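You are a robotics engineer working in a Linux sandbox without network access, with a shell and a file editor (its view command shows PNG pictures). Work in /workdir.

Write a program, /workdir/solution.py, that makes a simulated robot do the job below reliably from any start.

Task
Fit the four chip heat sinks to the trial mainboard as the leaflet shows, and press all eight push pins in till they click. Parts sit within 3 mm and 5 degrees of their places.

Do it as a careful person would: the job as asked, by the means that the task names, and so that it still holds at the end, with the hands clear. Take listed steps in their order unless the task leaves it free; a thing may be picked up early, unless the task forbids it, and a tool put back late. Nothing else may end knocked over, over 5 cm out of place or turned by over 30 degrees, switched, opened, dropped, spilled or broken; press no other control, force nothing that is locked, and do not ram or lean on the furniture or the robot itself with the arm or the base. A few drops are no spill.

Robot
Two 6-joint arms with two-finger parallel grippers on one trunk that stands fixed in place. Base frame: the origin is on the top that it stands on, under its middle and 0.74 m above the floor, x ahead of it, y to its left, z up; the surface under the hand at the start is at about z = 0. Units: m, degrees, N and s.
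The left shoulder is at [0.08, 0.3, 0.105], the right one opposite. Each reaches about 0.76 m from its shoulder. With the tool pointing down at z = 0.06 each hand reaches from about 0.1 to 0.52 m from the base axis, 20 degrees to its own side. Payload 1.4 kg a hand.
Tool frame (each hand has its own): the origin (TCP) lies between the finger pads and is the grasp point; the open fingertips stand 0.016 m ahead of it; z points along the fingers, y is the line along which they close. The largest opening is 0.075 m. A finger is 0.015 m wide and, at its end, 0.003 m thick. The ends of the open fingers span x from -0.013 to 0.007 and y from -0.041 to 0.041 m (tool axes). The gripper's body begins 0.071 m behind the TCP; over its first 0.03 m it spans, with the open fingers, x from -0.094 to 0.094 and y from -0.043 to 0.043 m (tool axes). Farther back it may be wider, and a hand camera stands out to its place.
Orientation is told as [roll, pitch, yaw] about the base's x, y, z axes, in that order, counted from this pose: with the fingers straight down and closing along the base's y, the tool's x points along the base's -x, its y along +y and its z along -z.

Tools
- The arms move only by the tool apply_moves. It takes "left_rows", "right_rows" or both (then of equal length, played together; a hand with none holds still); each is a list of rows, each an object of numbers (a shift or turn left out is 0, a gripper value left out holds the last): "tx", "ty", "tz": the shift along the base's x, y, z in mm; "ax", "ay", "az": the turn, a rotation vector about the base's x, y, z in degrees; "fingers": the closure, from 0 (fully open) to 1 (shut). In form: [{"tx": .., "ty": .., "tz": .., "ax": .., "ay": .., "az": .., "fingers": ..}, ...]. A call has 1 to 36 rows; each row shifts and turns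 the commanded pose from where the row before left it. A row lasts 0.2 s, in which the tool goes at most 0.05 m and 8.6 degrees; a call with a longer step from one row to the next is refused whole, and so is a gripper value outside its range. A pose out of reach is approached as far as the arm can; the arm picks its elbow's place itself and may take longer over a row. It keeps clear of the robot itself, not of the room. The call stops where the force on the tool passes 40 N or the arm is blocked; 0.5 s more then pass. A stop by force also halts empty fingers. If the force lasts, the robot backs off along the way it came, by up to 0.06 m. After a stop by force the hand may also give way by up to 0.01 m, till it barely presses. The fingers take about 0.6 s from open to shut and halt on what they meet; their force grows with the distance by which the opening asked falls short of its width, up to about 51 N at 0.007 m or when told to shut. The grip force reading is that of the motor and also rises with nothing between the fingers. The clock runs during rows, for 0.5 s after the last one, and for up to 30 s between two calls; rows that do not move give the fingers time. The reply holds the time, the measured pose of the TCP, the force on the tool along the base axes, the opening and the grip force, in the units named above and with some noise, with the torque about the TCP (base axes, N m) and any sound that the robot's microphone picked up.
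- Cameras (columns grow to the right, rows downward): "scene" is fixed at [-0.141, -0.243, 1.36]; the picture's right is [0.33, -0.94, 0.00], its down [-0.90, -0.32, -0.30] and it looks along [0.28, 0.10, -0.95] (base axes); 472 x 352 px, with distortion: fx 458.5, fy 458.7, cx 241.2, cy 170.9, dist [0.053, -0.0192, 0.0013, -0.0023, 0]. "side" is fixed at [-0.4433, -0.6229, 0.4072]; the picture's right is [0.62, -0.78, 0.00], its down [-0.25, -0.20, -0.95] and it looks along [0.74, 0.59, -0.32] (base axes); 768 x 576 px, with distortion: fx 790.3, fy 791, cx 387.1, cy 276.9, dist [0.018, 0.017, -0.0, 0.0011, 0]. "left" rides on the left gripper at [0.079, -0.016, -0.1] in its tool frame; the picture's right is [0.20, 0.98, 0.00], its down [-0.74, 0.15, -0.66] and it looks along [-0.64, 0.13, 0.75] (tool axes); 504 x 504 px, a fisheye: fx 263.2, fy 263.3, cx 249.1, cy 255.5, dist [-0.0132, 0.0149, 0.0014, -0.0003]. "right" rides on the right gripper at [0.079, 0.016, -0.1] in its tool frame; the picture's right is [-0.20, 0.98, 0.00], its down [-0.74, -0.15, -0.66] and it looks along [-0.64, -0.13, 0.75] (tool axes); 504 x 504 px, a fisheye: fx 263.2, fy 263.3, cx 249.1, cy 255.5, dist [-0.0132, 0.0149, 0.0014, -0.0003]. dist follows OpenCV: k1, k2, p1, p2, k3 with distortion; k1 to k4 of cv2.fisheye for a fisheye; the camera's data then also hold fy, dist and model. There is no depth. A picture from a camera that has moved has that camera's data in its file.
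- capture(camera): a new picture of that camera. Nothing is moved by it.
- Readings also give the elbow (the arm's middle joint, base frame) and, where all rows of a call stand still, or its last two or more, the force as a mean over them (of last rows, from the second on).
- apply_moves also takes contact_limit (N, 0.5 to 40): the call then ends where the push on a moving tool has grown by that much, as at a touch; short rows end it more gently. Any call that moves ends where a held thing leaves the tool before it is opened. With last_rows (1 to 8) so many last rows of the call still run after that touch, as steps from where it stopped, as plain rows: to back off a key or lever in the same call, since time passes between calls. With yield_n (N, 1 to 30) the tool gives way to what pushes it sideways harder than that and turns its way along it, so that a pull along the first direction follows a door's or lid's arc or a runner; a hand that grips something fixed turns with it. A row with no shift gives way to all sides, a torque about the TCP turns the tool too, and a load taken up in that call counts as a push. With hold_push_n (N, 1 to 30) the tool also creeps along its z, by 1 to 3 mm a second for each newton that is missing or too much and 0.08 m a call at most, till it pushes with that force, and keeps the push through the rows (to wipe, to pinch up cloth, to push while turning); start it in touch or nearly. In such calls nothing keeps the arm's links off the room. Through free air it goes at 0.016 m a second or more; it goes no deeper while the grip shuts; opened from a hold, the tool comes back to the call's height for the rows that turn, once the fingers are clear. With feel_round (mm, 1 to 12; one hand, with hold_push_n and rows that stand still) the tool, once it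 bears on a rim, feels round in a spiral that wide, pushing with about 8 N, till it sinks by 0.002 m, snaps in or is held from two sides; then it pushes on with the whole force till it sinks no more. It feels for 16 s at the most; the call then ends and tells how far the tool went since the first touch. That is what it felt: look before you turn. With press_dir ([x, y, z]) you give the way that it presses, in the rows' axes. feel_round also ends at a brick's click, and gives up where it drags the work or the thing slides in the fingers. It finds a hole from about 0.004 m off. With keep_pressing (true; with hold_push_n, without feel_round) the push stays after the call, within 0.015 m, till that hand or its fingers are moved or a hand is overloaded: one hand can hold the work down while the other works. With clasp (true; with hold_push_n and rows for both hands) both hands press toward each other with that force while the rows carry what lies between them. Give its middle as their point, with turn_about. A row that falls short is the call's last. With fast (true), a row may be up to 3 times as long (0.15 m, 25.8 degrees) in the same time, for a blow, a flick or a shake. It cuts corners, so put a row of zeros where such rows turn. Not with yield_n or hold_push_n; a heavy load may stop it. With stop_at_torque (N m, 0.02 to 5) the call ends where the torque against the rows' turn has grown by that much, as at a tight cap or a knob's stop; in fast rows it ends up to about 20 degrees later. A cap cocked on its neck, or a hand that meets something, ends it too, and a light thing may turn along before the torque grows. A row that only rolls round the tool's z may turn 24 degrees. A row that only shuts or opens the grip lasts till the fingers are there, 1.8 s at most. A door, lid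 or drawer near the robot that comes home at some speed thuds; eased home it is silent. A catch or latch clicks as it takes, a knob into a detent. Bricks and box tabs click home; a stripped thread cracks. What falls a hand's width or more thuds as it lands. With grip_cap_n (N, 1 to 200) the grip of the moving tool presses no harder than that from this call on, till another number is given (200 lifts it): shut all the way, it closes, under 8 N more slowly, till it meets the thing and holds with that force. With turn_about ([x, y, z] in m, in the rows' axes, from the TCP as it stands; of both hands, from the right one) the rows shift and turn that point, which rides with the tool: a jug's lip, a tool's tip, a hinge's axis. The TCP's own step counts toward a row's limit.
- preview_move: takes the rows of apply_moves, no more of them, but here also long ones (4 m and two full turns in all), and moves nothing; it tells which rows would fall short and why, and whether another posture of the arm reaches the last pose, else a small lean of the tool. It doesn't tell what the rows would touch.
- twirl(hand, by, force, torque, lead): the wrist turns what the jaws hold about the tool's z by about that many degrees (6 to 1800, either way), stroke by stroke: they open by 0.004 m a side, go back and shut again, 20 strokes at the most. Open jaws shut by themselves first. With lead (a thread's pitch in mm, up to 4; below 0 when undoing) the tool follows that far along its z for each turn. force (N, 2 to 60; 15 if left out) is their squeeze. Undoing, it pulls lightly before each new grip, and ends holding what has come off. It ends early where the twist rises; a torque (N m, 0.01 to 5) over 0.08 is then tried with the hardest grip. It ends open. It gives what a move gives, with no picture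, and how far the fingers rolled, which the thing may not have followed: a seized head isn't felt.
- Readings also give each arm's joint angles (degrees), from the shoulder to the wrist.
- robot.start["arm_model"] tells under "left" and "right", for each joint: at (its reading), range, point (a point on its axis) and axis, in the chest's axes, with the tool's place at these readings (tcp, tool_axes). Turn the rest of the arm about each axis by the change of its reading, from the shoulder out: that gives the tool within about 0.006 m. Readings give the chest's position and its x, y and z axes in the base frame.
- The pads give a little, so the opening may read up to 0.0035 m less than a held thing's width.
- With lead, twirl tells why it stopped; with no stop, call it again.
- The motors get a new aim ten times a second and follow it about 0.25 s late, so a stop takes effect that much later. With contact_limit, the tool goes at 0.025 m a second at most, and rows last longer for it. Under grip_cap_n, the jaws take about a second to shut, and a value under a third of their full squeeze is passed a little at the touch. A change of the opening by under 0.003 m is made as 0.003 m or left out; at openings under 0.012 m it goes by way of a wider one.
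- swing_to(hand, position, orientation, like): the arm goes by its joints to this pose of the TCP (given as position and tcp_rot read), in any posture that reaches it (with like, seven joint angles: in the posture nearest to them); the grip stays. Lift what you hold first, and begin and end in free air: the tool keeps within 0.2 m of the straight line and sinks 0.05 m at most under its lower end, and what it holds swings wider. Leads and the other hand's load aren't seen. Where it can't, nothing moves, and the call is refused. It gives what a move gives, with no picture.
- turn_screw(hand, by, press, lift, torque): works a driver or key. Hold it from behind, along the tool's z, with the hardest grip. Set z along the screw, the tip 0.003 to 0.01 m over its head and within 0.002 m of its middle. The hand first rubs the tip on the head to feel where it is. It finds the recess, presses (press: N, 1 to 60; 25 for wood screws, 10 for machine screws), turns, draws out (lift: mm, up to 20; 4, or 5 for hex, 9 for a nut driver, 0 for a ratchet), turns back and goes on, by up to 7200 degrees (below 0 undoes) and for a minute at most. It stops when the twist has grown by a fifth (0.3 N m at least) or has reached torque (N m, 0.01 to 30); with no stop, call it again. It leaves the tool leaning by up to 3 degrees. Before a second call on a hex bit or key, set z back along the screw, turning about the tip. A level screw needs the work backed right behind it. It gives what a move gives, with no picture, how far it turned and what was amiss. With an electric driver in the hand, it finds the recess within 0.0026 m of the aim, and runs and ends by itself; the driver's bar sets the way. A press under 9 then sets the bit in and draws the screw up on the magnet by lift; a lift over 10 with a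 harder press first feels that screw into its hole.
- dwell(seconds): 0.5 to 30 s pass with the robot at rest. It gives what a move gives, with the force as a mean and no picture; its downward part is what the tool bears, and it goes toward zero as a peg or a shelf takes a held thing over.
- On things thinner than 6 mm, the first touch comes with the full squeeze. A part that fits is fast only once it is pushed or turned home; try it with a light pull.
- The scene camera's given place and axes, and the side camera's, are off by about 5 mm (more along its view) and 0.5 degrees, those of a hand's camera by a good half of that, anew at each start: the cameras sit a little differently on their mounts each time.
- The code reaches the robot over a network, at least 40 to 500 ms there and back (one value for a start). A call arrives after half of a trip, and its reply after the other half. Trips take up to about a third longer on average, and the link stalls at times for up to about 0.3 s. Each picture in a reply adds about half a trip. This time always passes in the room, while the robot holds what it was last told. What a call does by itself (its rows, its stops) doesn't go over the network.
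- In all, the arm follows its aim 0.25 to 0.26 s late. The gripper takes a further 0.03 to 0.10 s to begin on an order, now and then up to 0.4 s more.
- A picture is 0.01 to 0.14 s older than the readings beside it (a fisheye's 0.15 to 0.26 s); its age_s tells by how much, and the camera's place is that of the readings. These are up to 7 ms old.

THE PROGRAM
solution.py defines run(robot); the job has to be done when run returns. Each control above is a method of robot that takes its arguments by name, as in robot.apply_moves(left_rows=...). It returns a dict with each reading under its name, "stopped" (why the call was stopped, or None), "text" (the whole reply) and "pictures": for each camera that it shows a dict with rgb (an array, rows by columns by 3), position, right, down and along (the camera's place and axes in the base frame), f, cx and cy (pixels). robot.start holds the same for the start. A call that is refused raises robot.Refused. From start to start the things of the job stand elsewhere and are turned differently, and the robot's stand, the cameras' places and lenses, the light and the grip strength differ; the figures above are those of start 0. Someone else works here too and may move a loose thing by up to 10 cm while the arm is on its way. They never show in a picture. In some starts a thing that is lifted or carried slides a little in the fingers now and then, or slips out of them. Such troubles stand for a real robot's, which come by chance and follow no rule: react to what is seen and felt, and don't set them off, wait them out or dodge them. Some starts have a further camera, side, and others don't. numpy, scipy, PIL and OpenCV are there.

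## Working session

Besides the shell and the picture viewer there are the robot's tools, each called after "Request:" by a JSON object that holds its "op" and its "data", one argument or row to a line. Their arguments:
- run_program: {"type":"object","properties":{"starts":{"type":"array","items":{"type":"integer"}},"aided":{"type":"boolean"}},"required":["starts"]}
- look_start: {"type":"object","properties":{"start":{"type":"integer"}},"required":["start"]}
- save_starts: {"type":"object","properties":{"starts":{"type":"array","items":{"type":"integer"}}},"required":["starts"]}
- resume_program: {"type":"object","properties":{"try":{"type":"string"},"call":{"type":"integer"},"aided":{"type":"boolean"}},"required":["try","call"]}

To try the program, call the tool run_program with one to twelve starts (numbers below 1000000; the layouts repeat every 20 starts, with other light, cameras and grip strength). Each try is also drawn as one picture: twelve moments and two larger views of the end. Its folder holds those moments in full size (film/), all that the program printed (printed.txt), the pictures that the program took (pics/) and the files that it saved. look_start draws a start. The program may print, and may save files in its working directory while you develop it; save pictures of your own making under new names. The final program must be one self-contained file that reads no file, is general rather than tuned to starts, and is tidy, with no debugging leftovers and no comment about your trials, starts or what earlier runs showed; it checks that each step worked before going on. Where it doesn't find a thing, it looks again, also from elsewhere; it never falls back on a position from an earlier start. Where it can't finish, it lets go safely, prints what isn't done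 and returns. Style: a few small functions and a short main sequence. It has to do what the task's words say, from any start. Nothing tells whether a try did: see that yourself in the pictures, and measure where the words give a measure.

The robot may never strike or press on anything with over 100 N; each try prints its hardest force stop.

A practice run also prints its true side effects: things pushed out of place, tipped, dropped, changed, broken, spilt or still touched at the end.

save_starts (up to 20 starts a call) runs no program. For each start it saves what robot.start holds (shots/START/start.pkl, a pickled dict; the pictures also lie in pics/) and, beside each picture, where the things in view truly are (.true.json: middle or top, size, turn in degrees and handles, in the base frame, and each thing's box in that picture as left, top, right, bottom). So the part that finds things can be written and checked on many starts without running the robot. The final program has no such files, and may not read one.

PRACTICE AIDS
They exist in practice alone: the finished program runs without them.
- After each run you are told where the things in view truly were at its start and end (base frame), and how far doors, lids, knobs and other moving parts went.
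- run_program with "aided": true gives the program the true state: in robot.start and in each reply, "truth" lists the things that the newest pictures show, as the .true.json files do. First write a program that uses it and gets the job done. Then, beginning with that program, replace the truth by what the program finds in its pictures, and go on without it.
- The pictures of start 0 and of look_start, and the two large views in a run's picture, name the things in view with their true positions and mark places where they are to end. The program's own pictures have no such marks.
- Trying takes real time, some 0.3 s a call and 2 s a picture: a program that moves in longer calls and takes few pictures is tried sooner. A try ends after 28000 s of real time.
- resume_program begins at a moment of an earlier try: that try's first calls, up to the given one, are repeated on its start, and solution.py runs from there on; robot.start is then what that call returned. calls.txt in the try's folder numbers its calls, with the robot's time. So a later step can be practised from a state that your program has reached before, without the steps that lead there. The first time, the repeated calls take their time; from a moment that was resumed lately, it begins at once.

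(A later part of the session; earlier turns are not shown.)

```bash
cd /workdir && cat src/e_bench.py src/f_calibrate.py
```

```text
# ---------------------------------------------------------------- the bench

CELL, CORNER, CELLS = MM, np.array([-0.1, -0.8]), (880, 1600)
GROUND = np.c_[CORNER + CELL * grid(*map(np.arange, CELLS)), np.zeros(np.prod(CELLS))].reshape(CELLS + (3,))
WIDTHS = np.array([1, 2, 4, 10]) * MM
SHELF = np.array([0.5, 0.41])  # x and z of its lower front edge, at their least
PLATE, POLE = np.array([0.078, 0.204, 0.005]), 0.05  # under each arm; the radius of the pole between the arms
LOW, TALL = 0.03, 0.09  # the height that is allowed for small things of unknown shape; that of a carton
RANDOM = np.random.default_rng(0)
PARKED = np.array([-75, 0, 88, 75, 90, 0]) * DEG


def cell(points):
    return np.clip(np.rint((points[..., :2] - CORNER) / CELL).astype(int), 0, np.array(CELLS) - 1)


def at(chart, points):
    return chart[tuple(np.moveaxis(cell(points), -1, 0))]


def disc(radius):
    return cv2.getStructuringElement(cv2.MORPH_ELLIPSE, (2 * round(radius / CELL) + 1,) * 2)


def depth_in(mask):
    return cv2.distanceTransform(mask.astype(np.uint8), cv2.DIST_L2, 5) * CELL


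def grown(mask, radius):
    return depth_in(~mask) <= radius


def opened(mask, radius):
    return grown(depth_in(mask) > radius, radius)


def blurred(chart, cells):
    return cv2.GaussianBlur(chart.astype(np.float32), (0, 0), cells)


def paint(bodies):
    """The chart of the heights of convex bodies."""
    chart = np.zeros(CELLS, np.float32)
    for body in sorted(bodies, key=lambda body: body[:, 2].max()):
        cv2.fillConvexPoly(chart, cv2.convexHull(cell(body)[:, ::-1].astype(np.int32)), float(body[:, 2].max()))
    return chart


def from_above(view, height):
    """The colour of every cell at some height, and its distance from the camera (9 where it is hidden)."""
    coarse = np.s_[2::5, 2::5]
    points = GROUND[coarse] + np.broadcast_to(height, CELLS)[coarse][..., None] * Z
    uv, distance = (cv2.resize(chart.astype(np.float32), CELLS[::-1])
                    for chart in (view.project(points), norm(points - view.place[:3, 3])))
    return view.sample(uv) + 1, np.where(view.sample(uv, view.open), distance, 9)


def is_green(rgb):
    r, g, b = np.moveaxis(rgb, -1, 0)
    return (g > 1.25 * r) & (g > 1.12 * b)


def is_brown(rgb):
    r, g, b = np.moveaxis(rgb, -1, 0)
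    return (r > 1.1 * g) & (g > 1.15 * b)


class Bench:
    """The robot's arms and what it knows of the table."""

    def __init__(self, robot):
        self.robot = robot
        self.arms = [Arm(robot, hand) for hand in ("left", "right")]
        self.board, self.last_place = None, None
        self.things, self.sightings, self.failed = [], [], []
        self.bare, self.brown, self.rack = (np.zeros(CELLS, kind) for kind in (bool, int, np.float32))
        self.relief = np.clip(2.7 * (GROUND[..., 0] - 0.45), 0.095, 0.3)

    def overview(self):
        view = View(self.robot.capture(camera="scene")["pictures"]["scene"], [])
        self.note_ground(view, 8 * MM)
        return view

    def note_ground(self, view, doubt=2 * MM):
        rgb, distance = from_above(view, 0)
        self.bare |= depth_in(is_mat(rgb) & (distance < 2 * view.place[2, 3])) > doubt
        rgb, distance = from_above(view, TALL)
        self.brown += np.where(is_brown(rgb), 1, -1) * (distance < 2)

    def draw_relief(self):
        """Heights of what stands about: low things, cartons, and the leaflet that leans back from its foot."""
        fixed = paint(carry(self.board, board_parts())) + self.rack
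        self.bare |= grown(paint(self.bodies()) > 0, np.where(self.relief > TALL, 0.003, 0.007))
        labels = ndimage.label(self.bare | grown(fixed > 0, 0.012))[0]
        taken = opened(labels != np.bincount(labels[self.bare]).argmax(), 0.004)
        large = ndimage.binary_dilation(opened(taken, 0.05), iterations=36, mask=taken)
        depth = np.arange(CELLS[0])[:, None]
        behind = depth - np.maximum.accumulate(depth * ~(large & (GROUND[..., 0] > self.board[0, 3])))
        self.relief = np.clip(2.8 * CELL * behind, LOW, 0.3) * taken + fixed
        cartons = grown(opened(self.brown > 0, 0.04), 0.045)
        self.relief[large & (cartons | (GROUND[..., 0] < self.board[0, 3] + 0.04))] = TALL + 5 * MM
        for arm in self.arms:
            self.relief[paint([box(arm.pivots[0], 1.15 * PLATE)]) > 0] = 0
        self.relief = np.maximum(self.relief, paint([box(arm.pivots[0] * [1, 1, 0], PLATE) for arm in self.arms]))

    def missing(self):
        kinds = [thing.kind for thing in self.things]
        return [kind for kind in ["pin", *SINKS] if kinds.count(kind) < (8 if kind == "pin" else 1)]

    def loose(self, kind):
        return [thing for thing in self.things if thing.kind == kind and not thing.fitted]

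    def bodies(self, but=None):
        return [part for thing in self.things if thing is not but for part in carry(thing.place, thing.parts)]

    def heights(self, arm, but=None, widths=WIDTHS, other_q=PARKED):
        """Charts of how high the arm has to stay, one for each width of room at its sides."""
        chart = np.maximum(paint(self.bodies(but)), self.relief, dtype=np.float32)
        tool, _, pivots = self.other(arm).chain(other_q)
        links = cell(np.vstack([pivots, carry(tool, [-0.094 * X, 0.09 * X])]))[:, ::-1].astype(np.int32)
        cv2.polylines(chart, [links], False, 0.5, round(0.13 / CELL))
        cv2.circle(chart, cell(0 * X)[::-1].tolist(), round(POLE / CELL), 1.0, -1)
        return {width: cv2.dilate(chart, disc(width)) for width in widths}

    def other(self, arm):
        return self.arms[arm is self.arms[0]]

    def route(self, arm, goal):
        """A way through free air to the joint angles, bent till it has room enough."""
        charts = {width: np.maximum(chart, 0.026) for width, chart in self.heights(arm, None, WIDTHS[-1:], self.other(arm).q).items()}
        body = arm.laden()
        ends = np.array([arm.q, goal])
        end_rooms, end_places = headroom(arm, ends, body, charts)[0], arm.chain(ends)[0][:, :3, 3]
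        for attempt in range(300):
            if attempt % 60 == 0:
                ways = np.linspace(arm.q, goal, 5) + bends(8) * np.linspace(0, attempt / 60, 8)[:, None, None]
            routes = np.concatenate([np.linspace(ways[:, k], ways[:, k + 1], 12, axis=1) for k in range(4)], 1)
            gone = norm(arm.chain(routes)[0][..., None, :3, 3] - end_places)
            lack = np.minimum(0.025, (end_rooms + 0.15 * gone).min(-1)) - headroom(arm, routes, body, charts)[0]
            best = (np.maximum(0, lack).mean(1) + MM * norm(np.diff(ways, axis=1)).sum(1)).argmin()
            stops = ways[best]
            if lack[best].max() < (4 + 3 * (attempt // 60)) * MM:
                break
            ways = np.vstack([stops[None], stops + bends(8)])
        else:
            raise Trouble(f"the {arm.hand} arm finds no free way")
        route = np.vstack([np.linspace(a, b, int(norm(b - a) / (7 * DEG)) + 2)[1:] for a, b in zip(stops, stops[1:])])
        return np.vstack([route[:-1], 0.3 * route[-2] + 0.7 * goal, goal])

    def travel(self, arm, goal):
        for _ in range(3):
            if arm.follow(self.route(arm, goal)):
                return arm.anchor()
            LOG("cut short")
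            if arm.reply["stopped"]:
                break
        raise Trouble(f"the {arm.hand} arm was stopped on its way")

    def park(self, arm, turned=1.0):
        goal = PARKED * [turned, 1, 1, 1, 1, 1]
        if np.abs(arm.q - goal).max() > 3 * DEG:
            self.travel(arm, goal)

    def postures(self, arm):
        """Many free postures with the hand low over the table."""
        low, high = np.radians([[-120, -25, 25, 10, 55, -110], [120, 65, 125, 84, 125, 110]])
        q = RANDOM.uniform(low, high, (20000, 6))
        tool = arm.chain(q)[0]
        q = q[(tool[:, 2, 3] > 0.06) & (tool[:, 2, 3] < 0.2) & (tool[:, 2, 2] < -0.7) & (tool[:, 0, 3] > 0.05)]
        return q[headroom(arm, q, arm.laden(), self.heights(arm, None, WIDTHS[-1:]))[0] > 0.025]

    def free_room(self):
        """A chart of how far the table is bare round each cell."""
        return depth_in(self.bare & (np.maximum(self.relief, paint(self.bodies())) == 0))

    def hidden(self, points, cameras):
        """Whether the rack or a carton stands between points on the table and the cameras."""
        rays = cameras[..., :3, 3] - points
        low, high = (points + rays * height / rays[..., 2:] for height in (0.015, TALL - 0.01))
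        return (at(self.rack, low) > points[..., 2] + 0.01) | (at(self.relief, high) > TALL)

    def viewpoints(self, arm, points):
        """Free postures, and for each the camera's distance from those of the points that it sees well."""
        q = self.postures(arm)
        cameras = arm.chain(q)[0] @ arm.mount
        rays = carry(inv(cameras), points)
        seen = (unit(rays) @ [0, -0.42, 0.91] > 0.82) & (unit(rays)[..., 1] < -0.12)
        steep = unit(cameras[:, None, :3, 3] - points)[..., 2] > 0.6
        return q, np.where(seen & steep & ~self.hidden(points, cameras[:, None]), norm(rays), 9.0)


def distance_to(points, a, b):
    """How near the points come to the line from a to b."""
    points, line = points - a[..., None, :], (b - a)[..., None, :]
    along = np.clip((points * line).sum(-1) / (line * line).sum(-1), 0, 1)
    return norm(points - along[..., None] * line).min(-1)


def own_room(arm, points, pivots):
    """How near the points come to the middle of the arm's foot or of its upper arm."""
    foot = arm.pivots[0] * [1, 1, 0.5]
    return np.minimum(distance_to(points, foot - 0.07 * Y, foot + 0.07 * Y), distance_to(points, pivots[..., 1, :], pivots[..., 2, :]))


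def headroom(arm, q, body, charts):
    """For each of the charts, how far the points of the body, carried by the tool, stay above everything."""
    tool, _, pivots = arm.chain(np.nan_to_num(q))
    points = np.concatenate([carry(tool, body), pivots[..., 4:5, :] + grid(*[[-0.03, 0.03]] * 3)], -2)
    cells, spare = tuple(np.moveaxis(cell(points), -1, 0)), np.r_[np.maximum(0, 0.3 * (TIP - body[:, 2])), np.ones(8)]
    rooms = [(points[..., 2] - chart[cells] - np.minimum(spare, width)).min(-1) for width, chart in charts.items()]
    rooms = np.minimum(rooms, (own_room(arm, points[..., :-8:2, :], pivots) - 0.008) / 2)
    limits = np.minimum((SHELF - pivots[..., 3:5, ::2]).max(-1).min(-1) - 0.05, arm.margin(q) - DEG)
    return np.where(limits > 0, rooms, np.minimum(rooms, 0) + limits - 0.03)


def bends(count):
    """Random changes to the three inner stops of a way."""
    where = RANDOM.uniform(-0.5, 1, (count, 5, 1)).clip(0) * np.array([0, 1, 1, 1, 0])[:, None]
    return where * RANDOM.uniform(0.2, 1, (count, 1, 1)) * np.radians(RANDOM.normal([0, -8, 0, 0, 0, 0], [12, 20, 25, 20, 12, 15], (count, 1, 6)))


def in_turn(start, postures):
    """The postures, each followed by the nearest one left."""
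    postures = list(postures)
    while postures:
        start = postures.pop(np.argmin([np.abs(q - start).max() for q in postures]))
        yield start


# ---------------------------------------------------------------- calibration

ERROR_SPREAD = np.r_[np.radians([0.5, 0.7, 1, 3, 3, 3, 1e-3, 0.02, 0.05, 0.07, 0.15, 1e-3]),
                     [2 * MM, 2 * MM, 4 * MM], [0.3 * DEG] * 3, [6 * MM, 6 * MM, 4 * MM], [0.4 * DEG, 0.8 * DEG, 1e-4]]


def oblongs(mask, size):
    """The poses of those patches in a chart that are about so wide and long."""
    labels, count = ndimage.label(mask)
    for label in range(1, count + 1):
        middle, sides, angle = cv2.minAreaRect(np.argwhere(labels == label).astype(np.float32))
        if np.abs(np.sort(sides) * CELL - size).max() < 0.025:
            yield flat(*(CORNER + CELL * np.array(middle)), (angle + 90 * (sides[0] > sides[1])) * DEG)


def find_board(view):
    """The board's rough pose: a green oblong on the mat, with the yellow connector on its near side."""
    rgb, distance = from_above(view, BOARD_TOP)
    around = rectangle(0 * Z, CARRIER_SIZE + 0.03, Z, 20)[:, :3]
    connector = grid(np.arange(-85, -69), np.arange(25, 75), [0]) * MM
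    for place in oblongs(~opened(~is_green(rgb) | (distance > 2), 6 * MM), BOARD_SIZE):
        if is_mat(at(rgb, carry(place, around)), 1.17).mean() > 0.4:
            return max(place, place @ spin(np.pi * Z), key=lambda m: (at(rgb, carry(m, connector)) @ [1, 0, -1]).mean())
    raise Trouble("the board is not in sight")


def sighting(view, seen, covariance, noise):
    return view, seen, inv(np.linalg.cholesky(4 * covariance + np.diag(np.repeat(noise, 3) ** 2)))


def adjust(bench, mounts):
    """Finds the arms' errors and the board's pose that best explain all sightings of board and fingers."""
    def misses(x):
        bench.board, rows = flat(*x[48:]), [(x[48:50] - bench.rough_board[:2, 3]) / (5 * MM)]
        for arm, errors in zip(bench.arms, x[:48].reshape(2, -1)):
            arm.errors = errors
            rows.append(errors / ERROR_SPREAD)
            pairs = [(inv(arm.mount), s) for s in mounts if s[0].arm is arm]
            pairs += [(inv(camera_of(s[0])) @ bench.board, s) for s in bench.sightings if s[0].arm is arm]
            rows += [weight @ between(np.eye(4), expected @ inv(seen)) for expected, (_, seen, weight) in pairs]
        return np.concatenate(rows)

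    x = np.r_[bench.arms[0].errors, bench.arms[1].errors, bench.board[:2, 3], between(np.eye(4), bench.board)[5]]
    for _ in range(3):
        r, j = linearise(misses, x)
        weighted = j.T / (1 + (r / 3) ** 2)
        x = x - np.linalg.solve(weighted @ j + np.eye(len(x)), weighted @ r)
    return misses(x)


def camera_of(view):
    arm = view.arm
    return arm.chain(view.motors - view.slack + arm.bend(view.motors))[0] @ arm.mount


def close_views(bench, arm, points, count):
    """Looks at the points from near by, in postures that differ as much as they can."""
    q, distance = bench.viewpoints(arm, points)
    q = q[np.argsort(-(distance ** -1.0).sum(1))[:10 * count]]
    chosen = [q[0]]
    while len(chosen) < count:
        chosen.append(q[norm((q[:, None] - chosen) * [2, 2, 2, 1, 1, 0.7]).min(1).argmax()])
    views = []
    for k, posture in enumerate(in_turn(arm.q, chosen)):
        arm.grip((0.075, 0.015)[k % 2])
        bench.travel(arm, posture)
        views.append(arm.look())
    bench.park(arm)
    return views


def calibrate(bench):
    """Learns from views of the fingers and the board where the hands and the board truly are."""
    mounts, views, bench.sightings = [], [], []
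    for arm in bench.arms:
        own = close_views(bench, arm, carry(bench.board, grid([-0.06, 0, 0.06], [-0.09, 0, 0.09], [CHIP_TOP])), 10)
        for view in own:
            view.place = arm.mount
        seen, share, covariance = fit_camera(own, finger_edges, np.eye(4), (2.5 * MM, 0.3 * DEG), (14, 8, 4, 2, 2))
        LOG("fingers", share)
        mounts.append(sighting(own[0], seen, covariance, (0.15 * MM, 0.05 * DEG)))
        adjust(bench, mounts)
        for view in own:
            hide_fingers(view)
        for view in own + own:
            if not any(view is s[0] for s in bench.sightings):
                view.place = camera_of(view)
                seen, share, covariance = fit_camera([view], board_edges, bench.board, (10 * MM, 3 * DEG), (30, 20, 10, 5, 3, 2))
                if share > 0.5:
                    bench.sightings.append(sighting(view, seen, covariance, (0.3 * MM, 0.07 * DEG)))
                    r = adjust(bench, mounts)
        if sum(s[0].arm is arm for s in bench.sightings) < 5:
            raise Trouble(f"the {arm.hand} camera does not see the board well")
        LOG("rms", r.std(), len(bench.sightings))
        views += own
    for view in views:
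        view.place = camera_of(view)
    return views


def survey(bench, arm, wanted):
    """Looks at as much of the wanted ground as the arm can see from near by."""
    q, distance = bench.viewpoints(arm, wanted)
    worth, chosen = np.clip(0.25 / distance, 0.6, 1) ** 2 * (distance < 0.36), []
    best = np.zeros(len(wanted))
    while True:
        gain = np.maximum(worth - best, 0).sum(1)
        if gain.max() < (3 if chosen else 0.1):
            break
        chosen.append(q[gain.argmax()])
        best = np.maximum(best, worth[gain.argmax()])
    views = []
    arm.grip(0.015)
    for posture in in_turn(arm.q, chosen):
        bench.travel(arm, posture)
        views.append(hide_fingers(arm.look()))
    bench.park(arm)
    return views
```

```bash
cd /workdir && cat src/g_find.py
```

```text
# ---------------------------------------------------------------- finding the parts

def likeness(kind, rgb, shown):
    """How much each cell looks like the middle of a sink of that kind, or like a pin's head."""
    r, g, b = np.moveaxis(rgb, -1, 0)
    if kind == "pin":
        white = np.log(np.minimum(r, b) + 20)
        return (blurred(white, 1.25) - blurred(white, 3.5)) * (depth_in(shown) > 4 * CELL)
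    light = np.median(b[shown])
    mask = shown & {"black": np.maximum(r, b) < 0.4 * light, "gold": r > 1.6 * b, "blue": b > 1.65 * g,
                    "silver": (np.ptp([r, g, b], axis=0) < 0.2 * b) & (b > 0.3 * light)}[kind]
    return blurred(mask, 6) - blurred(mask, 18)


def spots(bench, views, kinds):
    """For each kind, the places on the table or board that are worth a closer look, the best first."""
    floor = blurred(paint(carry(bench.board, board_parts()[:2])) + bench.rack, 3)
    sums, weights, half = dict.fromkeys(kinds, 0), 1e-9, np.s_[::2, ::2]
    for view in views:
        rgb, distance = (chart[half] for chart in from_above(view, floor + 6 * MM))
        weight = np.maximum(0, 0.42 - distance) ** 3
        sums = {kind: sums[kind] + weight * likeness(kind, rgb, distance < 1) for kind in kinds}
        weights = weights + weight
    ground, free, found = GROUND[half] + floor[half][..., None] * Z, depth_in(bench.relief > TALL)[half] < 0.02, {}
    for kind in kinds:
        chart = (sums[kind] / weights * free).astype(np.float32)
        peaks = (chart > 0.06) & (chart == cv2.dilate(chart, np.ones((7, 7))))
        found[kind] = ground[peaks][np.argsort(-chart[peaks])]
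    return found


def nearest(views, point, count=4):
    views = [view for view in views if view.shows(view.project(point + grid(*[[-0.012, 0.012]] * 2, [0]))).all()]
    return sorted(views, key=lambda view: norm(view.place[:3, 3] - point))[:count]


def contrast(thing, views, places):
    """How well the part's marks stand out in the views, for each of the places."""
    scores = []
    for group in thing.marks():
        steps = []
        for view in views:
            on, off = (view.project(carry(places, points)) for points in group)
            a, b = view.sample(on), view.sample(off)
            steps.append(np.tanh(3 * (a - b) @ TINTS[thing.kind] / ((a + b).mean(-1) / 2 + 20)) * (view.shows(on) & view.shows(off)))
        scores.append(np.maximum(np.mean(steps, (0, 2)), 0))
    return np.sqrt(scores[0] * scores[1])


def refine(thing, views, spread, reaches=(4, 3, 2, 2)):
    """Fits the part to the views, starting from its place; gives the share of its edges that were found."""
    start = thing.place
    x, share, _ = fit(views, thing.edges, lambda x: nudged(start, x), spread, reaches)
    thing.place = nudged(start, x)
    return share


def search(thing, views, places, play):
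    """Puts the part at the best of the places, after trying more of them round the better ones."""
    for size in (0.5, 0.2):
        best = places[np.argsort(-contrast(thing, views, places))[:20]]
        places = np.vstack([best, nudged(best.repeat(30, 0), RANDOM.normal(0, size * play, (30 * len(best), 6)))])
    scores = contrast(thing, views, places)
    thing.place = places[scores.argmax()]
    return scores.max()


def examine(kind, views, spot):
    """The best fit of a part of that kind near the spot; its merit tells how sure that is."""
    thing, views = Pin() if kind == "pin" else Sink(kind), nearest(views, spot)
    thing.merit = 0
    if views and search(thing, views, thing.guesses(spot), thing.play) > 0.6 * thing.sure:
        refine(thing, views, thing.play)
        place, merits = thing.place, []
        for view in views[:3]:
            merits.append(refine(thing, [view], thing.play / 4, (3, 2)) * contrast(thing, [view], thing.place[None])[0])
            thing.place = place
        thing.merit = np.mean(sorted(merits)[-2:])
    return thing


def on_board(bench, thing):
    return (np.abs(carry(inv(bench.board) @ thing.place, all_over(thing.parts))[:, :2]) < CARRIER_SIZE / 2).all(1).any()


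def find_rack(bench, views):
    """Pins may lie close against their rack, so its walls have to be known exactly."""
    for place in oblongs(opened(np.isclose(bench.relief, LOW), 0.016), [0.07, 0.148]):
        rack, near = Rack(place), nearest(views, place[:3, 3], 6)
        share = len(near) and refine(rack, near, np.r_[8 * MM, 8 * MM, 0.3 * MM, 0.1 * DEG, 0.1 * DEG, 5 * DEG], (14, 9, 5, 3, 2))
        LOG("rack", share, rack.place[:2, 3] / MM)
        if share > 0.35:
            bench.rack = paint(carry(rack.rest(rack.place), rack.parts))
            bench.draw_relief()


def support(bench, thing):
    """The greatest height at which the part can lie where it is."""
    return at(bench.relief, carry(thing.place, all_over(thing.parts))).max() + thing.lies + 1.5 * MM


def is_new(thing, known):
    return all(norm((thing.place - other.place)[:2, 3]) > 7 * MM for other in known)


def credit(bench, thing):
    """How sure it is that the part is there and is none of those that are known: 1 and more is sure."""
    if not thing.merit or not is_new(thing, bench.things):
        return 0
    hover = max(0, thing.place[2, 3] - support(bench, thing) - 1.5 * MM)
    return (thing.merit - hover / 0.03) / thing.sure - 0.15 * on_board(bench, thing)


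def look_closer(bench, point, count):
    return [hide_fingers(view) for view in close_views(bench, bench.arms[int(point[1] < 0)], point[None], count)]


def whiteness(views, point):
    """The share of the views that show something as white and as tall as a pin's head at the point."""
    head = point + np.outer([-3 * MM, 0, 3 * MM], Z)
    colours = [view.sample(view.project(head[None])) for view in nearest(views, point, 12)]
    return np.mean([(np.ptp(rgb, axis=-1) < 0.25 * rgb.max(-1)).all() and rgb.min() > 60 for rgb in colours] or [0])


def find_standing(bench, views):
    """Adds the pins that stand in holes where a sink has yet to go."""
    fitted = [thing.kind for thing in bench.things if thing.fitted]
    for sink in (Sink(kind) for kind in SINKS if kind not in fitted):
        for hole in sink.holes:
            pin = Pin(bench.board @ sink.seat @ shift(hole + (POINT - SUNK) * Z) @ DOWN)
            head, pin.merit = pin.place[:3, 3], whiteness(views, pin.place[:3, 3])
            if "pin" in bench.missing() and pin.merit > 0.7 and is_new(pin, bench.things) and whiteness(look_closer(bench, head, 5), head) == 1:
                LOG("found standing", pin.merit, head / MM)
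                bench.things.append(pin)


def find_things(bench, views):
    """Adds what the views show of the parts that are still missing; what is in doubt is looked at from near by."""
    for kind, places in spots(bench, views, bench.missing()).items():
        found = [examine(kind, [view for view in views if not bench.hidden(spot, view.place)], spot)
                 for spot in places[:200 if kind == "pin" else 35]]
        doubted = []
        for thing in sorted(found, key=lambda thing: -credit(bench, thing)):
            if kind not in bench.missing() or credit(bench, thing) < 0.5 or not is_new(thing, doubted) or len(doubted) > 5:
                continue
            if credit(bench, thing) < 1:
                doubted.append(thing)
                spot = thing.place[:3, 3] - thing.lies * Z
                thing = examine(kind, look_closer(bench, spot, 3), spot)
                LOG("closer", kind, doubted[-1].merit, thing.merit, doubted[-1].place[:3, 3] / MM)
            if credit(bench, thing) > 0.75:
                LOG("found", kind, thing.merit, thing.place[:3, 3] / MM, thing.place[:3, 2])
                thing.place[2, 3] = min(thing.place[2, 3], support(bench, thing))
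                bench.things.append(thing)
    bench.draw_relief()


def look_for_parts(bench, near=None, views=()):
    """Searches the whole table, or the ground near a point, for the parts that are missing."""
    walls = (bench.rack > 0.01) | (bench.relief > TALL)
    ground = np.vstack([GROUND[::30, ::30][~walls[::30, ::30]], GROUND[grown(walls, 5 * MM) & ~grown(walls, 4 * MM)][::13]])
    ground = ground[(np.abs(ground - 0.32 * X) < [0.28, 0.67, 1]).all(1) & (near is None or norm((ground - near)[:, :2]) < 0.14)]
    views = list(views)
    for arm in bench.arms:
        wanted = ground[(ground[:, 1] * arm.side > -0.02) & (norm((ground - arm.pivots[0])[:, :2]) > 0.09)]
        views += survey(bench, arm, wanted) if len(wanted) else []
    for view in views:
        bench.note_ground(view)
    bench.draw_relief()
    if not bench.rack.any():
        find_rack(bench, views)
    if views:
        find_standing(bench, views)
        find_things(bench, views)


def look_round(bench):
    """Finds the board, learns the arms' errors from it, and finds the parts."""
    for turned in (0.3, 1):
        for arm in bench.arms:
            bench.park(arm, turned)
        view = bench.overview()
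    bench.board = bench.rough_board = find_board(view)
    bench.draw_relief()
    views = calibrate(bench)
    for view in views:
        bench.note_ground(view)
    bench.draw_relief()
    look_for_parts(bench, None, views)


def find_again(bench):
    """Looks for what has been moved or dropped: first where it was last known, then everywhere."""
    for near in ([] if bench.last_place is None else [bench.last_place]) + [None]:
        if bench.missing():
            LOG("search", bench.missing(), near)
            look_for_parts(bench, near)
```

```bash
cd /workdir && cat src/h_handle.py
```

```text
# ---------------------------------------------------------------- planning grasps

NO, POOR, FAIR, GOOD = -99.0, -3.0, 2.0, 2.7  # marks for the room and reach that a move has
Way = namedtuple("Way", "mark thing arm grasp gap above")


def approach(arm, poses, body, charts, lift):
    """Postures at least that far above the tool poses, and marks for the room on the way straight down."""
    q, marks = arm.solve(poses), np.full(len(poses), NO)
    can = arm.margin(q) > DEG
    if can.any():
        room, margin = headroom(arm, q[can], body, charts), arm.margin(q[can])
        cramp = np.maximum(0, 0.055 - own_room(arm, carry(poses[can], body), arm.chain(q[can])[2]))
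        strain = 3 * np.maximum(0, 50 * DEG - q[can, 2]) + 40 * cramp
        lifts = np.maximum(np.clip(0.016 - room[-1], 0.03, 0.12), np.broadcast_to(lift, len(poses))[can])
        q[can] = arm.solve(shift(np.outer(lifts, Z)) @ poses[can], q[can])
        free = (room[0] > -5 * MM) & (headroom(arm, q[can], body, charts)[-1] > 0.01)
        marks[can] = np.where(free, [1, 1, 0.7, 0.4] @ np.clip(1.5 + room / MM, 0, 1) + np.minimum(0, room[0] / MM + 1.5)
                              + 6 * np.minimum(margin, arm.margin(q[can])).clip(0, 0.1) - strain, NO)
    return q, marks


def lift_for(thing, places, charts):
    """How far the part has to rise from each place to be clear of all round it."""
    points = carry(places, all_over(thing.parts))
    return (at(charts[WIDTHS[-1]], points) - points[..., 2]).max(-1) + 0.014


def alike(poses, pose, distance, angle):
    return norm(between(poses, pose) / np.repeat([distance, angle], 3)) < 1


def best_of(bench, ways):
    """The best of the ways that the robot allows; one that it barely allows is marked down."""
    best, barred = Way(NO, *[None] * 5), []
    for way in sorted(ways, key=lambda way: -way.mark):
        arm, goal = way.arm, way.thing.rest(way.thing.place) @ way.grasp
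        if way.mark < max(POOR, best.mark):
            break
        if any(other is arm and alike(pose, goal, 3 * MM, 5 * DEG) for other, pose in barred):
            continue
        bench.park(bench.other(arm))
        if abs(arm.gap - way.gap) > 6 * MM:
            arm.grip(way.gap)
        if arm.may_reach(way.above, goal, 5.5 * MM):
            return way
        if best.mark < POOR and arm.may_reach(way.above, goal, 1.5 * MM):
            best = way._replace(mark=max(POOR, way.mark - 1.5))
        barred.append((arm, goal))
        LOG("  barred", way.mark)
    return best


class Planner:
    """Weighs ways to take one part."""

    def __init__(self, bench, thing):
        self.thing, self.failed, self.charts = thing, bench.failed, {arm: bench.heights(arm, thing) for arm in bench.arms}

    def holds(self, arm, place):
        """For each of the part's grasps at that place, the posture above it and a mark."""
        grasps, gaps, marks = self.thing.grasps()
        above, charts = np.zeros((len(grasps), 6)), self.charts[arm]
        for gap in np.unique(gaps) if norm(place[:3, 3] - arm.pivots[0]) < 0.7 else []:
            same = gaps == gap
            above[same], room = approach(arm, place @ grasps[same], arm.body(gap), charts, lift_for(self.thing, place, charts))
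            marks[same] += room - NO
        marks += NO
        for failed in self.failed:
            marks -= 0.3 * np.maximum(0, marks - POOR) * alike(place @ grasps, failed, 20 * MM, 25 * DEG)
        return above, marks

    def ways(self, onward=None, place=None):
        """The ways to take the part; onward marks, for each arm and grasp, how the job can go on from it."""
        ways, (grasps, gaps, _) = [], self.thing.grasps()
        for arm in self.charts:
            above, first = self.holds(arm, self.thing.rest(self.thing.place if place is None else place))
            second = onward[arm] if onward else first
            marks = 0.9 * np.minimum(first, second) + 0.1 * np.maximum(first, second)
            ways += [Way(marks[k], self.thing, arm, grasps[k], gaps[k], above[k]) for k in np.flatnonzero(marks > 3 * POOR)]
        return ways


def places_for(bench, arm, thing, places, gap):
    """For each of the places of a held part, the posture above it and a mark."""
    charts = bench.heights(arm)
    return approach(arm, places @ inv(thing.held), arm.body(gap), charts, lift_for(thing, places, charts))


def free_spots(bench, thing):
    """Places on the bare table with room for the part, those that both arms reach easily first."""
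    room = bench.free_room()
    spots = grid(np.arange(0.1, 0.45, 0.035), np.arange(-0.42, 0.43, 0.035), [0])
    spots = spots[at(room, spots) > norm(np.vstack(thing.parts)[:, :2]).max() + 0.025 * (1 + (thing.kind == "pin")) - 0.012]
    near, far = np.sort([norm(spots - arm.pivots[0]) for arm in bench.arms], 0)
    return spots[np.argsort(np.maximum(far, 0.38) - 0.3 * at(room, spots).clip(0, 0.08) + (near < 0.22) - 2 * norm(spots).clip(0, 0.19))]


# ---------------------------------------------------------------- handling

RELEASE = 9 * MM
NUDGES = np.c_[[0, 1.3, -1.3, 0, 0, 2.4, -2.4], [0, 0, 0, 1.2, -1.2, 0, 0], [0] * 7] * MM  # round a hole that was missed


def spot_again(thing, view):
    """Fits a part near where it is thought to be, and tells whether it is there."""
    expected, play, fits = thing.place, thing.play * [1, 1, 0.2, 0.3, 0.3, 1], []
    search(thing, [view], nudged(expected, RANDOM.normal(0, play * [1, 1, 1, 1, 1, 0.5], (1500, 6))), play)
    for thing.place in (thing.place, expected):
        share = refine(thing, [view], thing.play * [1, 1, 0.3, 0.2, 0.2, 1], (5, 3, 2, 2))
        fits.append((share, contrast(thing, [view], thing.place[None])[0], thing.place))
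    share, score, thing.place = max(fits, key=lambda found: found[0] * (0.3 + found[1]))
    LOG("  spot", share, score, between(expected, thing.place) / np.repeat([MM, DEG], 3))
    return share > 0.45 and share * (0.3 + score) > 0.25


def board_in(bench, view):
    """The correction of the board's pose for the arm in the posture in which it took the view."""
    load = view.arm.load
    for part in bench.bodies() + (list(carry(view.arm.tool @ load.held, load.parts)) if load else []):
        view.hide(part)
    seen, share, _ = fit_camera([view], board_edges, bench.board, (3 * MM, 0.5 * DEG), (10, 5, 3, 2))
    LOG("  board", share, between(bench.board, view.place @ seen) / np.repeat([MM, DEG], 3))
    return view.place @ seen @ inv(bench.board) if share > 0.3 else np.eye(4)


def come_down(arm, goal, clear):
    """Lines the tool up that far above the pose, and lowers it gently; tells how far it stays above."""
    over = shift(clear * Z) @ goal
    arm.glide(over)
    arm.settle(over)
    for beyond in (1.3 * MM, 3.3 * MM, 5.3 * MM):
        arm.glide(shift(-beyond * Z) @ goal, 3 * MM, contact_limit=25)
        LOG("  down", arm.off(goal) / MM, arm.reply[arm.hand + "_force"])
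        if arm.off(goal)[2] < 1.4 * MM:
            break
    return arm.off(goal)[2]


def aim_at(bench, arm, place, clear):
    """Holds the part that far over a place on the board and looks; gives the tool's pose for that place."""
    goal = place @ inv(arm.load.held)
    arm.glide(shift(clear * Z) @ goal)
    return board_in(bench, hide_fingers(arm.look())) @ goal


def measure(arm, edges, guesses, spread, doubt):
    """Finds how the part sits in the fingers, from several guesses; doubt holds against far changes."""
    view, tool, before, fits = hide_fingers(arm.look()), arm.tool, arm.load.held, []
    for guess in guesses:
        x, share, _ = fit([view], edges, lambda x: tool @ nudged(guess, x), spread, (7, 5, 3, 2, 2))
        change = norm(between(before, nudged(guess, x)) / spread)
        fits.append((share - doubt * min(change, 4), share, nudged(guess, x)))
    _, share, held = max(fits, key=lambda found: found[0])
    LOG("  in hand", share, between(before, held) / np.repeat([MM, DEG], 3))
    if share < 0.45:
        raise Trouble(f"the {arm.load.kind} part is not seen well in the fingers")
    arm.load.held = held


def go_up(arm, above):
    """Lifts the tool straight up to the height of that posture."""
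    arm.rise(arm.chain(above)[0][2, 3])


def check_hold(arm):
    if not arm.holds():
        raise Trouble(f"the {arm.hand} hand does not hold the {arm.load.kind} part")


def carry_to(bench, arm, posture):
    bench.travel(arm, posture)
    check_hold(arm)


def look_at(bench, arm, thing, above):
    """Ends in the posture above the part, and tells whether the part is there; looks over a wall if need be."""
    tool, point = arm.chain(above)[0], thing.place[:3, 3]
    aside = arm.solve(shift((point - (tool @ arm.mount)[:3, 3]) * [1.1, 1.1, 0] + 0.01 * Z) @ tool, above)
    hidden = bench.hidden(point, tool @ arm.mount) and headroom(arm, aside, arm.laden(), bench.heights(arm))[-1] > 0.01
    bench.travel(arm, aside if hidden else above)
    view = hide_fingers(arm.look())
    if hidden:
        bench.travel(arm, above)
    if head_up(thing.place):
        thing.place = board_in(bench, view) @ thing.place
    return head_up(thing.place) or spot_again(thing, view)


def pick(bench, way):
    _, thing, arm, grasp, gap, above = way
    LOG("pick", thing.kind, arm.hand, np.abs(thing.grasps()[0] - grasp).sum((1, 2)).argmin(), way.mark, thing.place[:3, 3] / MM)
    bench.park(bench.other(arm))
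    arm.grip(gap)
    there = look_at(bench, arm, thing, above)
    bench.things.remove(thing)
    bench.last_place = thing.place[:3, 3]
    if not there:
        raise Trouble(f"the {thing.kind} part is no longer where it was")
    place = thing.rest(thing.place)
    bench.failed.append(place @ grasp)
    if thing.kind == "pin" and inv(grasp)[0, 3] > 2 * MM:  # the fingers come down beside a wall and slide up to it
        arm.glide(shift(8 * MM * Z) @ place @ grasp)
        grasp = grasp @ shift((inv(grasp)[0, 3] - 1.5 * MM) * X)
    if come_down(arm, place @ grasp, 8 * MM) > 3.5 * MM:
        raise Trouble(f"the fingers do not get down round the {thing.kind} part")
    arm.grip(0)
    arm.load, thing.held = thing, inv(arm.tool) @ place
    thing.held[1, 3] = inv(grasp)[1, 3]
    go_up(arm, above)
    LOG("  held", arm.gap, thing.held[:3, 3] / MM)
    check_hold(arm)
    bench.failed.pop()


def let_go(bench, arm, above, opening=RELEASE):
    arm.follow([arm.q], rest=1)
    thing, arm.load = arm.load, None
    thing.place = arm.tool @ thing.held
    bench.things.append(thing)
    arm.grip(arm.gap + opening)
    go_up(arm, above)


def set_down(bench, arm, onward=None):
    """Lays the held part on the table, at a free place from which it can be taken well."""
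    thing = arm.load
    planner, spots = Planner(bench, thing), free_spots(bench, thing)[:60]
    sunk = min(0, carry(thing.lying() @ inv(thing.held), arm.body(arm.gap + RELEASE))[:, 2].min())
    places = (shift(spots - sunk * Z)[:, None] @ spin(np.outer(np.arange(0, 360, 30) * DEG, Z))).reshape(-1, 4, 4) @ thing.lying()
    above, marks = places_for(bench, arm, thing, places, arm.gap + RELEASE)
    order = np.argsort(np.arange(len(places)) // 12 * 0.1 + RANDOM.random(len(places)) - marks.clip(max=GOOD))[:20]
    best, hope = (NO / 2, -1), min(GOOD, max(m.max() for m in onward.values())) if onward else GOOD
    for k in order[marks[order] > NO / 2]:
        best = max(best, (min(marks[k], max([way.mark for way in planner.ways(onward, places[k])] + [-10 - 10 * abs(places[k, 1, 3])])), k))
        if best[0] >= hope:
            break
    k = best[1]
    if k < 0:
        raise Trouble(f"there is no place to lay the {thing.kind} part down")
    LOG("set down", best[0], places[k, :3, 3] / MM)
    carry_to(bench, arm, above[k])
    if come_down(arm, places[k] @ inv(thing.held), 6 * MM) > 6 * MM and thing.kind != "pin":
        bench.relief[grown(paint(carry(places[k], thing.parts)) > 0, 0.01)] = LOW
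        raise Trouble(f"something is in the way of the {thing.kind} part")
    let_go(bench, arm, above[k])


def fetch(bench, things, onward):
    """Takes up one of the parts in a grasp that suits the next step, laying it elsewhere first if need be."""
    hope = min(FAIR, max(marks.max() for marks in onward.values()))
    for relays in range(3):
        planners = [Planner(bench, thing) for thing in things]
        way = best_of(bench, [way for planner in planners for way in planner.ways(onward)])
        if way.mark > hope - 0.4 or relays == 2:
            break
        relay = best_of(bench, [way for planner in planners for way in planner.ways()])
        if relay.mark < max(POOR, way.mark + 0.4):
            break
        pick(bench, relay)
        set_down(bench, relay.arm, onward)
    if way.mark < POOR:
        bench.things, bench.last_place = [thing for thing in bench.things if thing not in things], things[0].place[:3, 3]
        raise Trouble(f"the {things[0].kind} part cannot be taken where it lies")
    pick(bench, way)
    return way.arm


# ---------------------------------------------------------------- sinks

def measure_sink(arm):
    guesses = nudged(arm.load.held, grid([-3 * MM, 0, 3 * MM], [0], [-3 * MM, 0, 3 * MM], [0], [-7 * DEG, 0, 7 * DEG], [0]))
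    measure(arm, arm.load.edges, guesses, np.r_[1.5 * MM, 0.3 * MM, 1.2 * MM, 0.5 * DEG, 1.2 * DEG, 0.5 * DEG], 0.025)


def check_seat(bench, arm, sink, seat):
    """Looks whether the sink lies flat between its guides."""
    view = hide_fingers(arm.look())
    shown, sink.place = view.open.copy(), seat
    correction = board_in(bench, view)
    view.open, sink.place = shown, correction @ seat
    share = refine(sink, [view], np.r_[[2 * MM] * 3, 0.3 * DEG, 0.3 * DEG, 3 * DEG], (5, 4, 3, 2, 2))
    sink.place = inv(correction) @ sink.place
    miss = between(seat, sink.place)
    LOG("  seated", share, miss / np.repeat([MM, DEG], 3))
    if share > 0.48 and norm(miss[:3]) < 2.1 * MM and norm(miss[3:]) < 3 * DEG:
        sink.place, sink.fitted = seat, True


def seat_sink(bench, arm, seats):
    """Lowers the held sink between its guides."""
    sink = arm.load
    above, marks = places_for(bench, arm, sink, seats, arm.gap + RELEASE)
    seat, above = seats[marks.argmax()], above[marks.argmax()]
    LOG("seat", marks)
    if marks.max() < POOR:
        raise Trouble(f"the {arm.hand} arm cannot reach the {sink.kind} sink's seat")
    carry_to(bench, arm, above)
    for nudge in NUDGES[[0, 0, 1, 2, 3, 4]]:
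        measure_sink(arm)
        point = sink.held[:3, 3]
        goal = shift(nudge) @ aim_at(bench, arm, seat, 11 * MM)
        ok = arm.settle(shift(8 * MM * Z) @ goal, point)
        LOG("  lined", ok, arm.off(goal, point) / MM)
        arm.settle(goal, point, tries=1)
        arm.press(goal, point, 6)
        height = arm.off(goal, point)[2]
        LOG("  lowered", arm.off(goal, point) / MM, arm.reply[arm.hand + "_force"])
        if height < 1.5 * MM:
            let_go(bench, arm, above)
            return check_seat(bench, arm, sink, seat)
        go_up(arm, above)
        check_hold(arm)
    raise Trouble(f"the {sink.kind} sink does not go down between its guides")


def fit_sink(bench, kind):
    """Brings a sink onto its chip, unless it is there already."""
    for _ in range(4):
        for sink in bench.loose(kind):
            seats, planner = bench.board @ sink.seat @ spin(np.outer([0, np.pi], Z)), Planner(bench, sink)
            onward = {arm: np.max([planner.holds(arm, seat)[1] for seat in seats], 0) for arm in bench.arms}
            seat_sink(bench, fetch(bench, [sink], onward), seats)
    if kind in bench.missing() or bench.loose(kind):
        raise Trouble(f"the {kind} sink is not on its chip")
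```

```bash
cd /workdir && cat src/i_pins.py src/j_main.py; cat dev/whole.py dev/sol_whole.py dev/sub.py
```

```text
# ---------------------------------------------------------------- pins

STATION = np.radians([68, -16, 132, 20, 95, -93])  # where a hand shows its pin to the other one
BARB = 5 * MM  # how far above its place a pin stands until it clicks
DRIFT = np.array([-0.5, 0, -2.5]) * MM  # how far the head creeps in the fingers as the pin swings


def slant(pin):
    """The angle between the held pin and the fingers, toward the camera's side."""
    return np.arctan2(pin.held[0, 2], pin.held[2, 2])


def peg(arm, angle, back=0.0):
    """Where the corner of the other hand's finger stands across the pin's way, at that angle round the pin's head."""
    point = arm.load.held[:3, 3] + 0.02 * np.array([np.sin(angle), 0, np.cos(angle)]) + arm.side * (back - 7 * MM) * Y
    return arm.tool @ frame(point, [-X, -arm.side * Z, -arm.side * Y])


def swing_pin(bench, arm, goal=SLANT):
    """Holds the pin lightly by its head while the other hand pushes it round; both hands give way as it does."""
    helper, pin = bench.other(arm), arm.load
    start, corner, yielded = slant(pin), shift([FINGER_FACE, arm.side * 0.03, TIP]), np.zeros(3)
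    pin.held = shift(pin.held[:3, 3] + DRIFT * (start - goal)) @ spin(goal * Y)
    carry_to(bench, arm, STATION)
    helper.grip(0.06)
    bench.travel(helper, helper.solve(peg(arm, start + 35 * DEG, 0.08) @ inv(corner)))
    helper.glide(peg(arm, start + 35 * DEG) @ inv(corner))
    arm.grip(0, 2)
    for angle in np.r_[np.linspace(start, goal, 6), [goal] * 4]:
        helper.follow([helper.solve(shift(yielded) @ peg(arm, angle) @ inv(corner), helper.q)], contact_limit=30)
        arm.read(helper.reply)
        x, _, z = (inv(arm.tool @ pin.held) @ helper.tool @ corner)[:3, 3]
        if x < 1.5 * MM:
            break
        yielded += 0.5 * (peg(arm, angle) - helper.tool @ corner)[:3, 3]
    LOG("  swing", start / DEG, x / MM, z / MM, yielded / MM)
    helper.glide(peg(arm, goal + 35 * DEG) @ inv(corner))
    arm.grip(0)
    helper.glide(peg(arm, goal + 35 * DEG, 0.08) @ inv(corner))
    bench.park(helper)


def over_bare_table(bench, arm):
    """Postures in which the camera sees the held part against the bare table, the best first."""
    q = bench.postures(arm)
    tools = arm.chain(q)[0]
    eyes = (tools @ arm.mount)[:, None, :3, 3]
    rays = carry(tools @ arm.load.held, all_over(arm.load.parts)) - eyes
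    room = at(bench.free_room(), eyes - rays * eyes[..., 2:] / np.minimum(rays[..., 2:], -MM)).min(1)
    return q[np.argsort(0.003 * norm(q - arm.q) - room.clip(0, 0.025))]


def measure_pin(bench, arm):
    pin = arm.load
    carry_to(bench, arm, over_bare_table(bench, arm)[0])
    guesses = shift(pin.held[:3, 3]) @ spin(np.outer(np.radians([-15, 0, 15, 30, 50, 80]), Y))
    measure(arm, pin.held_edges, guesses, np.r_[1.5 * MM, 0.2 * MM, 1.5 * MM, 0.5 * DEG, 15 * DEG, 0.5 * DEG], 0.02)
    LOG("  pin", 0, slant(pin) / DEG, pin.held[:3, 3] / MM)


def open_holes(bench):
    """The poses of the pins that are still to be fitted, those beside the tallest sinks first."""
    sinks = sorted((thing for thing in bench.things if thing.fitted and thing.kind != "pin"), key=lambda sink: -sink.body[2])
    holes = [sink.place @ shift(hole + (EAR[2] + POINT - SUNK) * Z) @ DOWN for sink in sinks for hole in sink.holes]
    return [hole for hole in holes if all(norm((hole - thing.place)[:3, 3]) > 5 * MM for thing in bench.things if thing.fitted)]


def way_in(bench, arm, pin, hole):
    """The mark, the pin's pose and the posture above it, for the best heading of the hand at a hole."""
    places = hole @ spin(np.outer(np.arange(0, 360, 7.5) * DEG, Z))
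    above, marks = places_for(bench, arm, pin, places, 10.5 * MM)
    k = RANDOM.normal(marks + 0.1 * (np.roll(marks, 1) + np.roll(marks, -1)).clip(0), 0.04).argmax()
    return marks[k], places[k], above[k]


def ways_onward(bench, hole):
    """For each arm and grasp of a lying pin, a mark for swinging it and bringing it to the hole."""
    pin = Pin()
    pin.held, held = shift([-MM, 0, 8.5 * MM]) @ spin(SLANT * Y), inv(pin.grasps()[0])
    swings = (np.abs(np.arctan2(held[:, 0, 2], held[:, 2, 2]) - 78 * DEG) < 25 * DEG) & (held[:, 2, 3] < 12 * MM) & (np.abs(held[:, 1, 2]) < 0.5)
    return {arm: np.where(swings, way_in(bench, arm, pin, hole)[0], NO) for arm in bench.arms}


def press_pin(arm, goal, point):
    """Feels for the hole, and presses the harder the deeper the pin is in; tells whether it found the hole."""
    clicks = arm.clicks
    ok = arm.settle(shift((SUNK + 2.5 * MM) * Z) @ goal, point)
    LOG("  lined", ok, arm.off(goal, point) / MM)
    arm.settle(shift((SUNK - 3 * MM) * Z) @ goal, point, tries=1)
    for force, highest in zip([2, 7, 11, 15, 19, 23], np.array([10, 7.5, 7, 7, 7, 7]) * MM):
        arm.press(shift(BARB * Z) @ goal, point, force)
        off = arm.off(goal, point)
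        LOG("  press", off / MM, arm.reply[arm.hand + "_force"], arm.clicks - clicks, between(goal, arm.tool)[3:] / DEG)
        if arm.clicks > clicks or norm(off[:2]) > (4 + 0.2 * force) * MM:
            break
        if off[2] > highest:
            return False
    return True


def insert_pin(bench, arm, holes):
    """Presses the held pin into the first of the holes that the hand has room for; tells whether it clicked."""
    pin = arm.load
    mark, place, above = max((way_in(bench, arm, pin, hole) for hole in holes), key=lambda way: min(way[0], 1.4))
    LOG("insert", mark, (inv(bench.board) @ place)[:2, 3] / MM, above / DEG)
    if mark < -0.5:
        raise Trouble("the hand has no room at a hole with the pin held like this")
    carry_to(bench, arm, above)
    point, clicks = carry(pin.held, [POINT * Z])[0], arm.clicks
    goal = aim_at(bench, arm, place, SUNK + 5 * MM)
    for nudge in NUDGES:
        found = press_pin(arm, shift(place[:3, :3] @ nudge) @ goal, point)
        if arm.clicks > clicks:
            let_go(bench, arm, above, 4.5 * MM)
            pin.place, pin.fitted = place, True
            return True
        arm.rise(goal[2, 3] + SUNK + 3 * MM)
        check_hold(arm)
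        if found:
            break
    go_up(arm, above)
    return False


def fit_pin(bench):
    """Takes a lying pin, turns it along the fingers and presses it into a hole."""
    holes = open_holes(bench)
    if not bench.loose("pin"):
        raise Trouble("no more pins are in sight")
    arm = fetch(bench, bench.loose("pin"), ways_onward(bench, holes[0]))
    for _ in range(4):
        if slant(arm.load) > SLANT + 12 * DEG:
            swing_pin(bench, arm)
        measure_pin(bench, arm)
        if slant(arm.load) < SLANT + 12 * DEG and insert_pin(bench, arm, holes):
            return
    raise Trouble("the pin does not go in")


# ---------------------------------------------------------------- the job

def clear_board(bench):
    """Lays the pins that lie or stand on the board or its carrier onto the table."""
    while any(map(bench.loose, SINKS)):
        pins = [pin for pin in bench.loose("pin") if on_board(bench, pin)]
        way = best_of(bench, [way for pin in pins for way in Planner(bench, pin).ways()])
        if way.mark < POOR:
            return
        pick(bench, way)
        set_down(bench, way.arm, ways_onward(bench, bench.board @ shift(0.04 * Z) @ DOWN))
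        if way.thing.held[2, 2] > 0.8:  # held along the fingers, it topples when it is let go
            bench.last_place = bench.things.pop().place[:3, 3]
            find_again(bench)


def do_job(bench):
    """Does whatever of the job is still open."""
    if bench.things:
        find_again(bench)
    else:
        look_round(bench)
        find_again(bench)
    clear_board(bench)
    for kind in SINKS:
        fit_sink(bench, kind)
    while open_holes(bench):
        fit_pin(bench)


def stand_back(bench):
    """Lifts the hands, lays down what they hold and parks them."""
    for arm in bench.arms:
        if arm.load:
            bench.last_place = arm.tool[:3, 3]
        arm.rise(0.085)
    for arm in sorted(bench.arms, key=Arm.holds):
        if arm.holds():
            arm.grip(0)
            set_down(bench, arm)
            bench.last_place = bench.things.pop().place[:3, 3]
        arm.load = None
        bench.park(arm)


def let_down(bench):
    """Lowers what the hands hold straight down till it touches, lets go and stands back."""
    for arm in filter(Arm.holds, bench.arms):
        arm.glide(shift(-carry(arm.tool, arm.laden())[:, 2].min() * Z) @ arm.tool, contact_limit=20)
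        arm.grip(arm.gap + RELEASE)
    stand_back(bench)


def attempt(step, bench):
    """Tells whether the step went through."""
    try:
        step(bench)
        return True
    except (Trouble, bench.robot.Refused) as trouble:
        print("Trouble:", trouble)
        LOG("TROUBLE", trouble)
        return False


def still_to_fit(bench):
    fitted = [thing.kind for thing in bench.things if thing.fitted]
    left = [f"the {kind} sink" for kind in SINKS if kind not in fitted]
    return ", ".join(left + [f"{8 - fitted.count('pin')} of the pins"] * (fitted.count("pin") < 8))


def run(robot):
    bench, states = Bench(robot), []
    while still_to_fit(bench) and states.count(still_to_fit(bench)) < 5:
        attempt(do_job, bench)
        states.append(still_to_fit(bench))
        if not any(attempt(step, bench) for step in (stand_back, stand_back, stand_back, let_down)):
            break
    print(f"Not fitted: {still_to_fit(bench)}" if still_to_fit(bench) else "All four sinks are seated and all eight pins have clicked.")
import sys; sys.path+=['/workdir/dev','/workdir']
from exp import *
import gzip, copy, traceback
def save(b,n):
    c=copy.copy(b); c.robot=None; c.sightings=[]; c.arms=[copy.copy(a) for a in b.arms]
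    for a in c.arms: a.robot=None
    pickle.dump(c,gzip.open(f'ck_{n}.gz','wb',1))
def restore(f):
    b=pickle.load(gzip.open(f,'rb')); b.__dict__.setdefault('failed',[]); b.__dict__.setdefault('rack',[]); b.rack=b.rack if np.shape(b.rack)==CELLS else paint(b.rack); b.__dict__.setdefault('brown',np.zeros(CELLS,int))
    for a in b.arms: a.__dict__.setdefault('casts',[])
    return b
def go(robot,run=None,call=0):
    robot=Tap(robot); robot.n=call
    b=restore(f'/workdir/runs/{run}/ck_{call}.gz') if run else Bench(robot)
    b.robot=robot
    for a in b.arms: a.robot=robot; a.__dict__.setdefault('aim_known',True)
    record(b,robot)
    def once(r): lib.Bench=Bench; return b
    lib.Bench=once
    for name in ('clear_board','fit_sink','fit_pin','stand_back'):
        def wrap(f=getattr(lib,name),name=name):
            def g(*a):
                save(b,robot.n); LOG('==',name,*a[1:],'call',robot.n,'cpu',round(time.process_time())); return f(*a)
            return g
        setattr(lib,name,wrap())
    lib.print=lambda *a,**k: print(*a,**k) if 'file' in k else out.append(' '.join(map(str,a)))
    out=[]
    try: lib.run(robot)
    except Exception: LOG(traceback.format_exc()); out.append(traceback.format_exc()[-150:])
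    print(len(out)-1,'troubles;',out[-1])
def cks(r): return sorted(glob.glob(f'/workdir/runs/{r}/ck_*.gz'),key=lambda s:int(s.split('_')[-1][:-3]))
def first_views(r):
    """The bench after the first look round, its overviews, and its hand views (calibration + first survey)."""
    from t1 import pic
    b=restore(cks(r)[0]); vs=[]; arms={a.hand:a for a in b.arms}
    for v in views_of('/workdir/runs/'+r):
        by=v.r['by']; a=arms[v.r['hand']]
        if 'board_views' in by or 'calibrate' in by:
            e=a.errors; a.errors=0*e; q=v.r['q']-a.bend(v.r['q']); a.errors=e
            v.place=a.chain(q+a.bend(q))[0]@a.mount
        elif by[0]!='survey' or v.r['things']: break
        v.arm.mount=a.mount; vs.append(hide_fingers(v))
    return b,[View(pic(f),[]) for f in sorted(glob.glob(f'/workdir/runs/{r}/pics/*_scene.png'))[1:3]],vs
import sys; sys.path.insert(0,'/workdir/dev')
import whole
def run(robot): whole.go(robot)
def sub(f,*pairs):
    f='/workdir/src/'+f if '/' not in f else f
    s=open(f).read()
    for a,b in pairs:
        assert a in s,(f,a)
        s=s.replace(a,b)
    open(f,'w').write(s)
def span(f,a,b,new):
    f='/workdir/src/'+f if '/' not in f else f
    s=open(f).read(); i=s.index(a); j=s.index(b,i+1) if b else len(s)
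    open(f,'w').write(s[:i]+new+s[j:])
```

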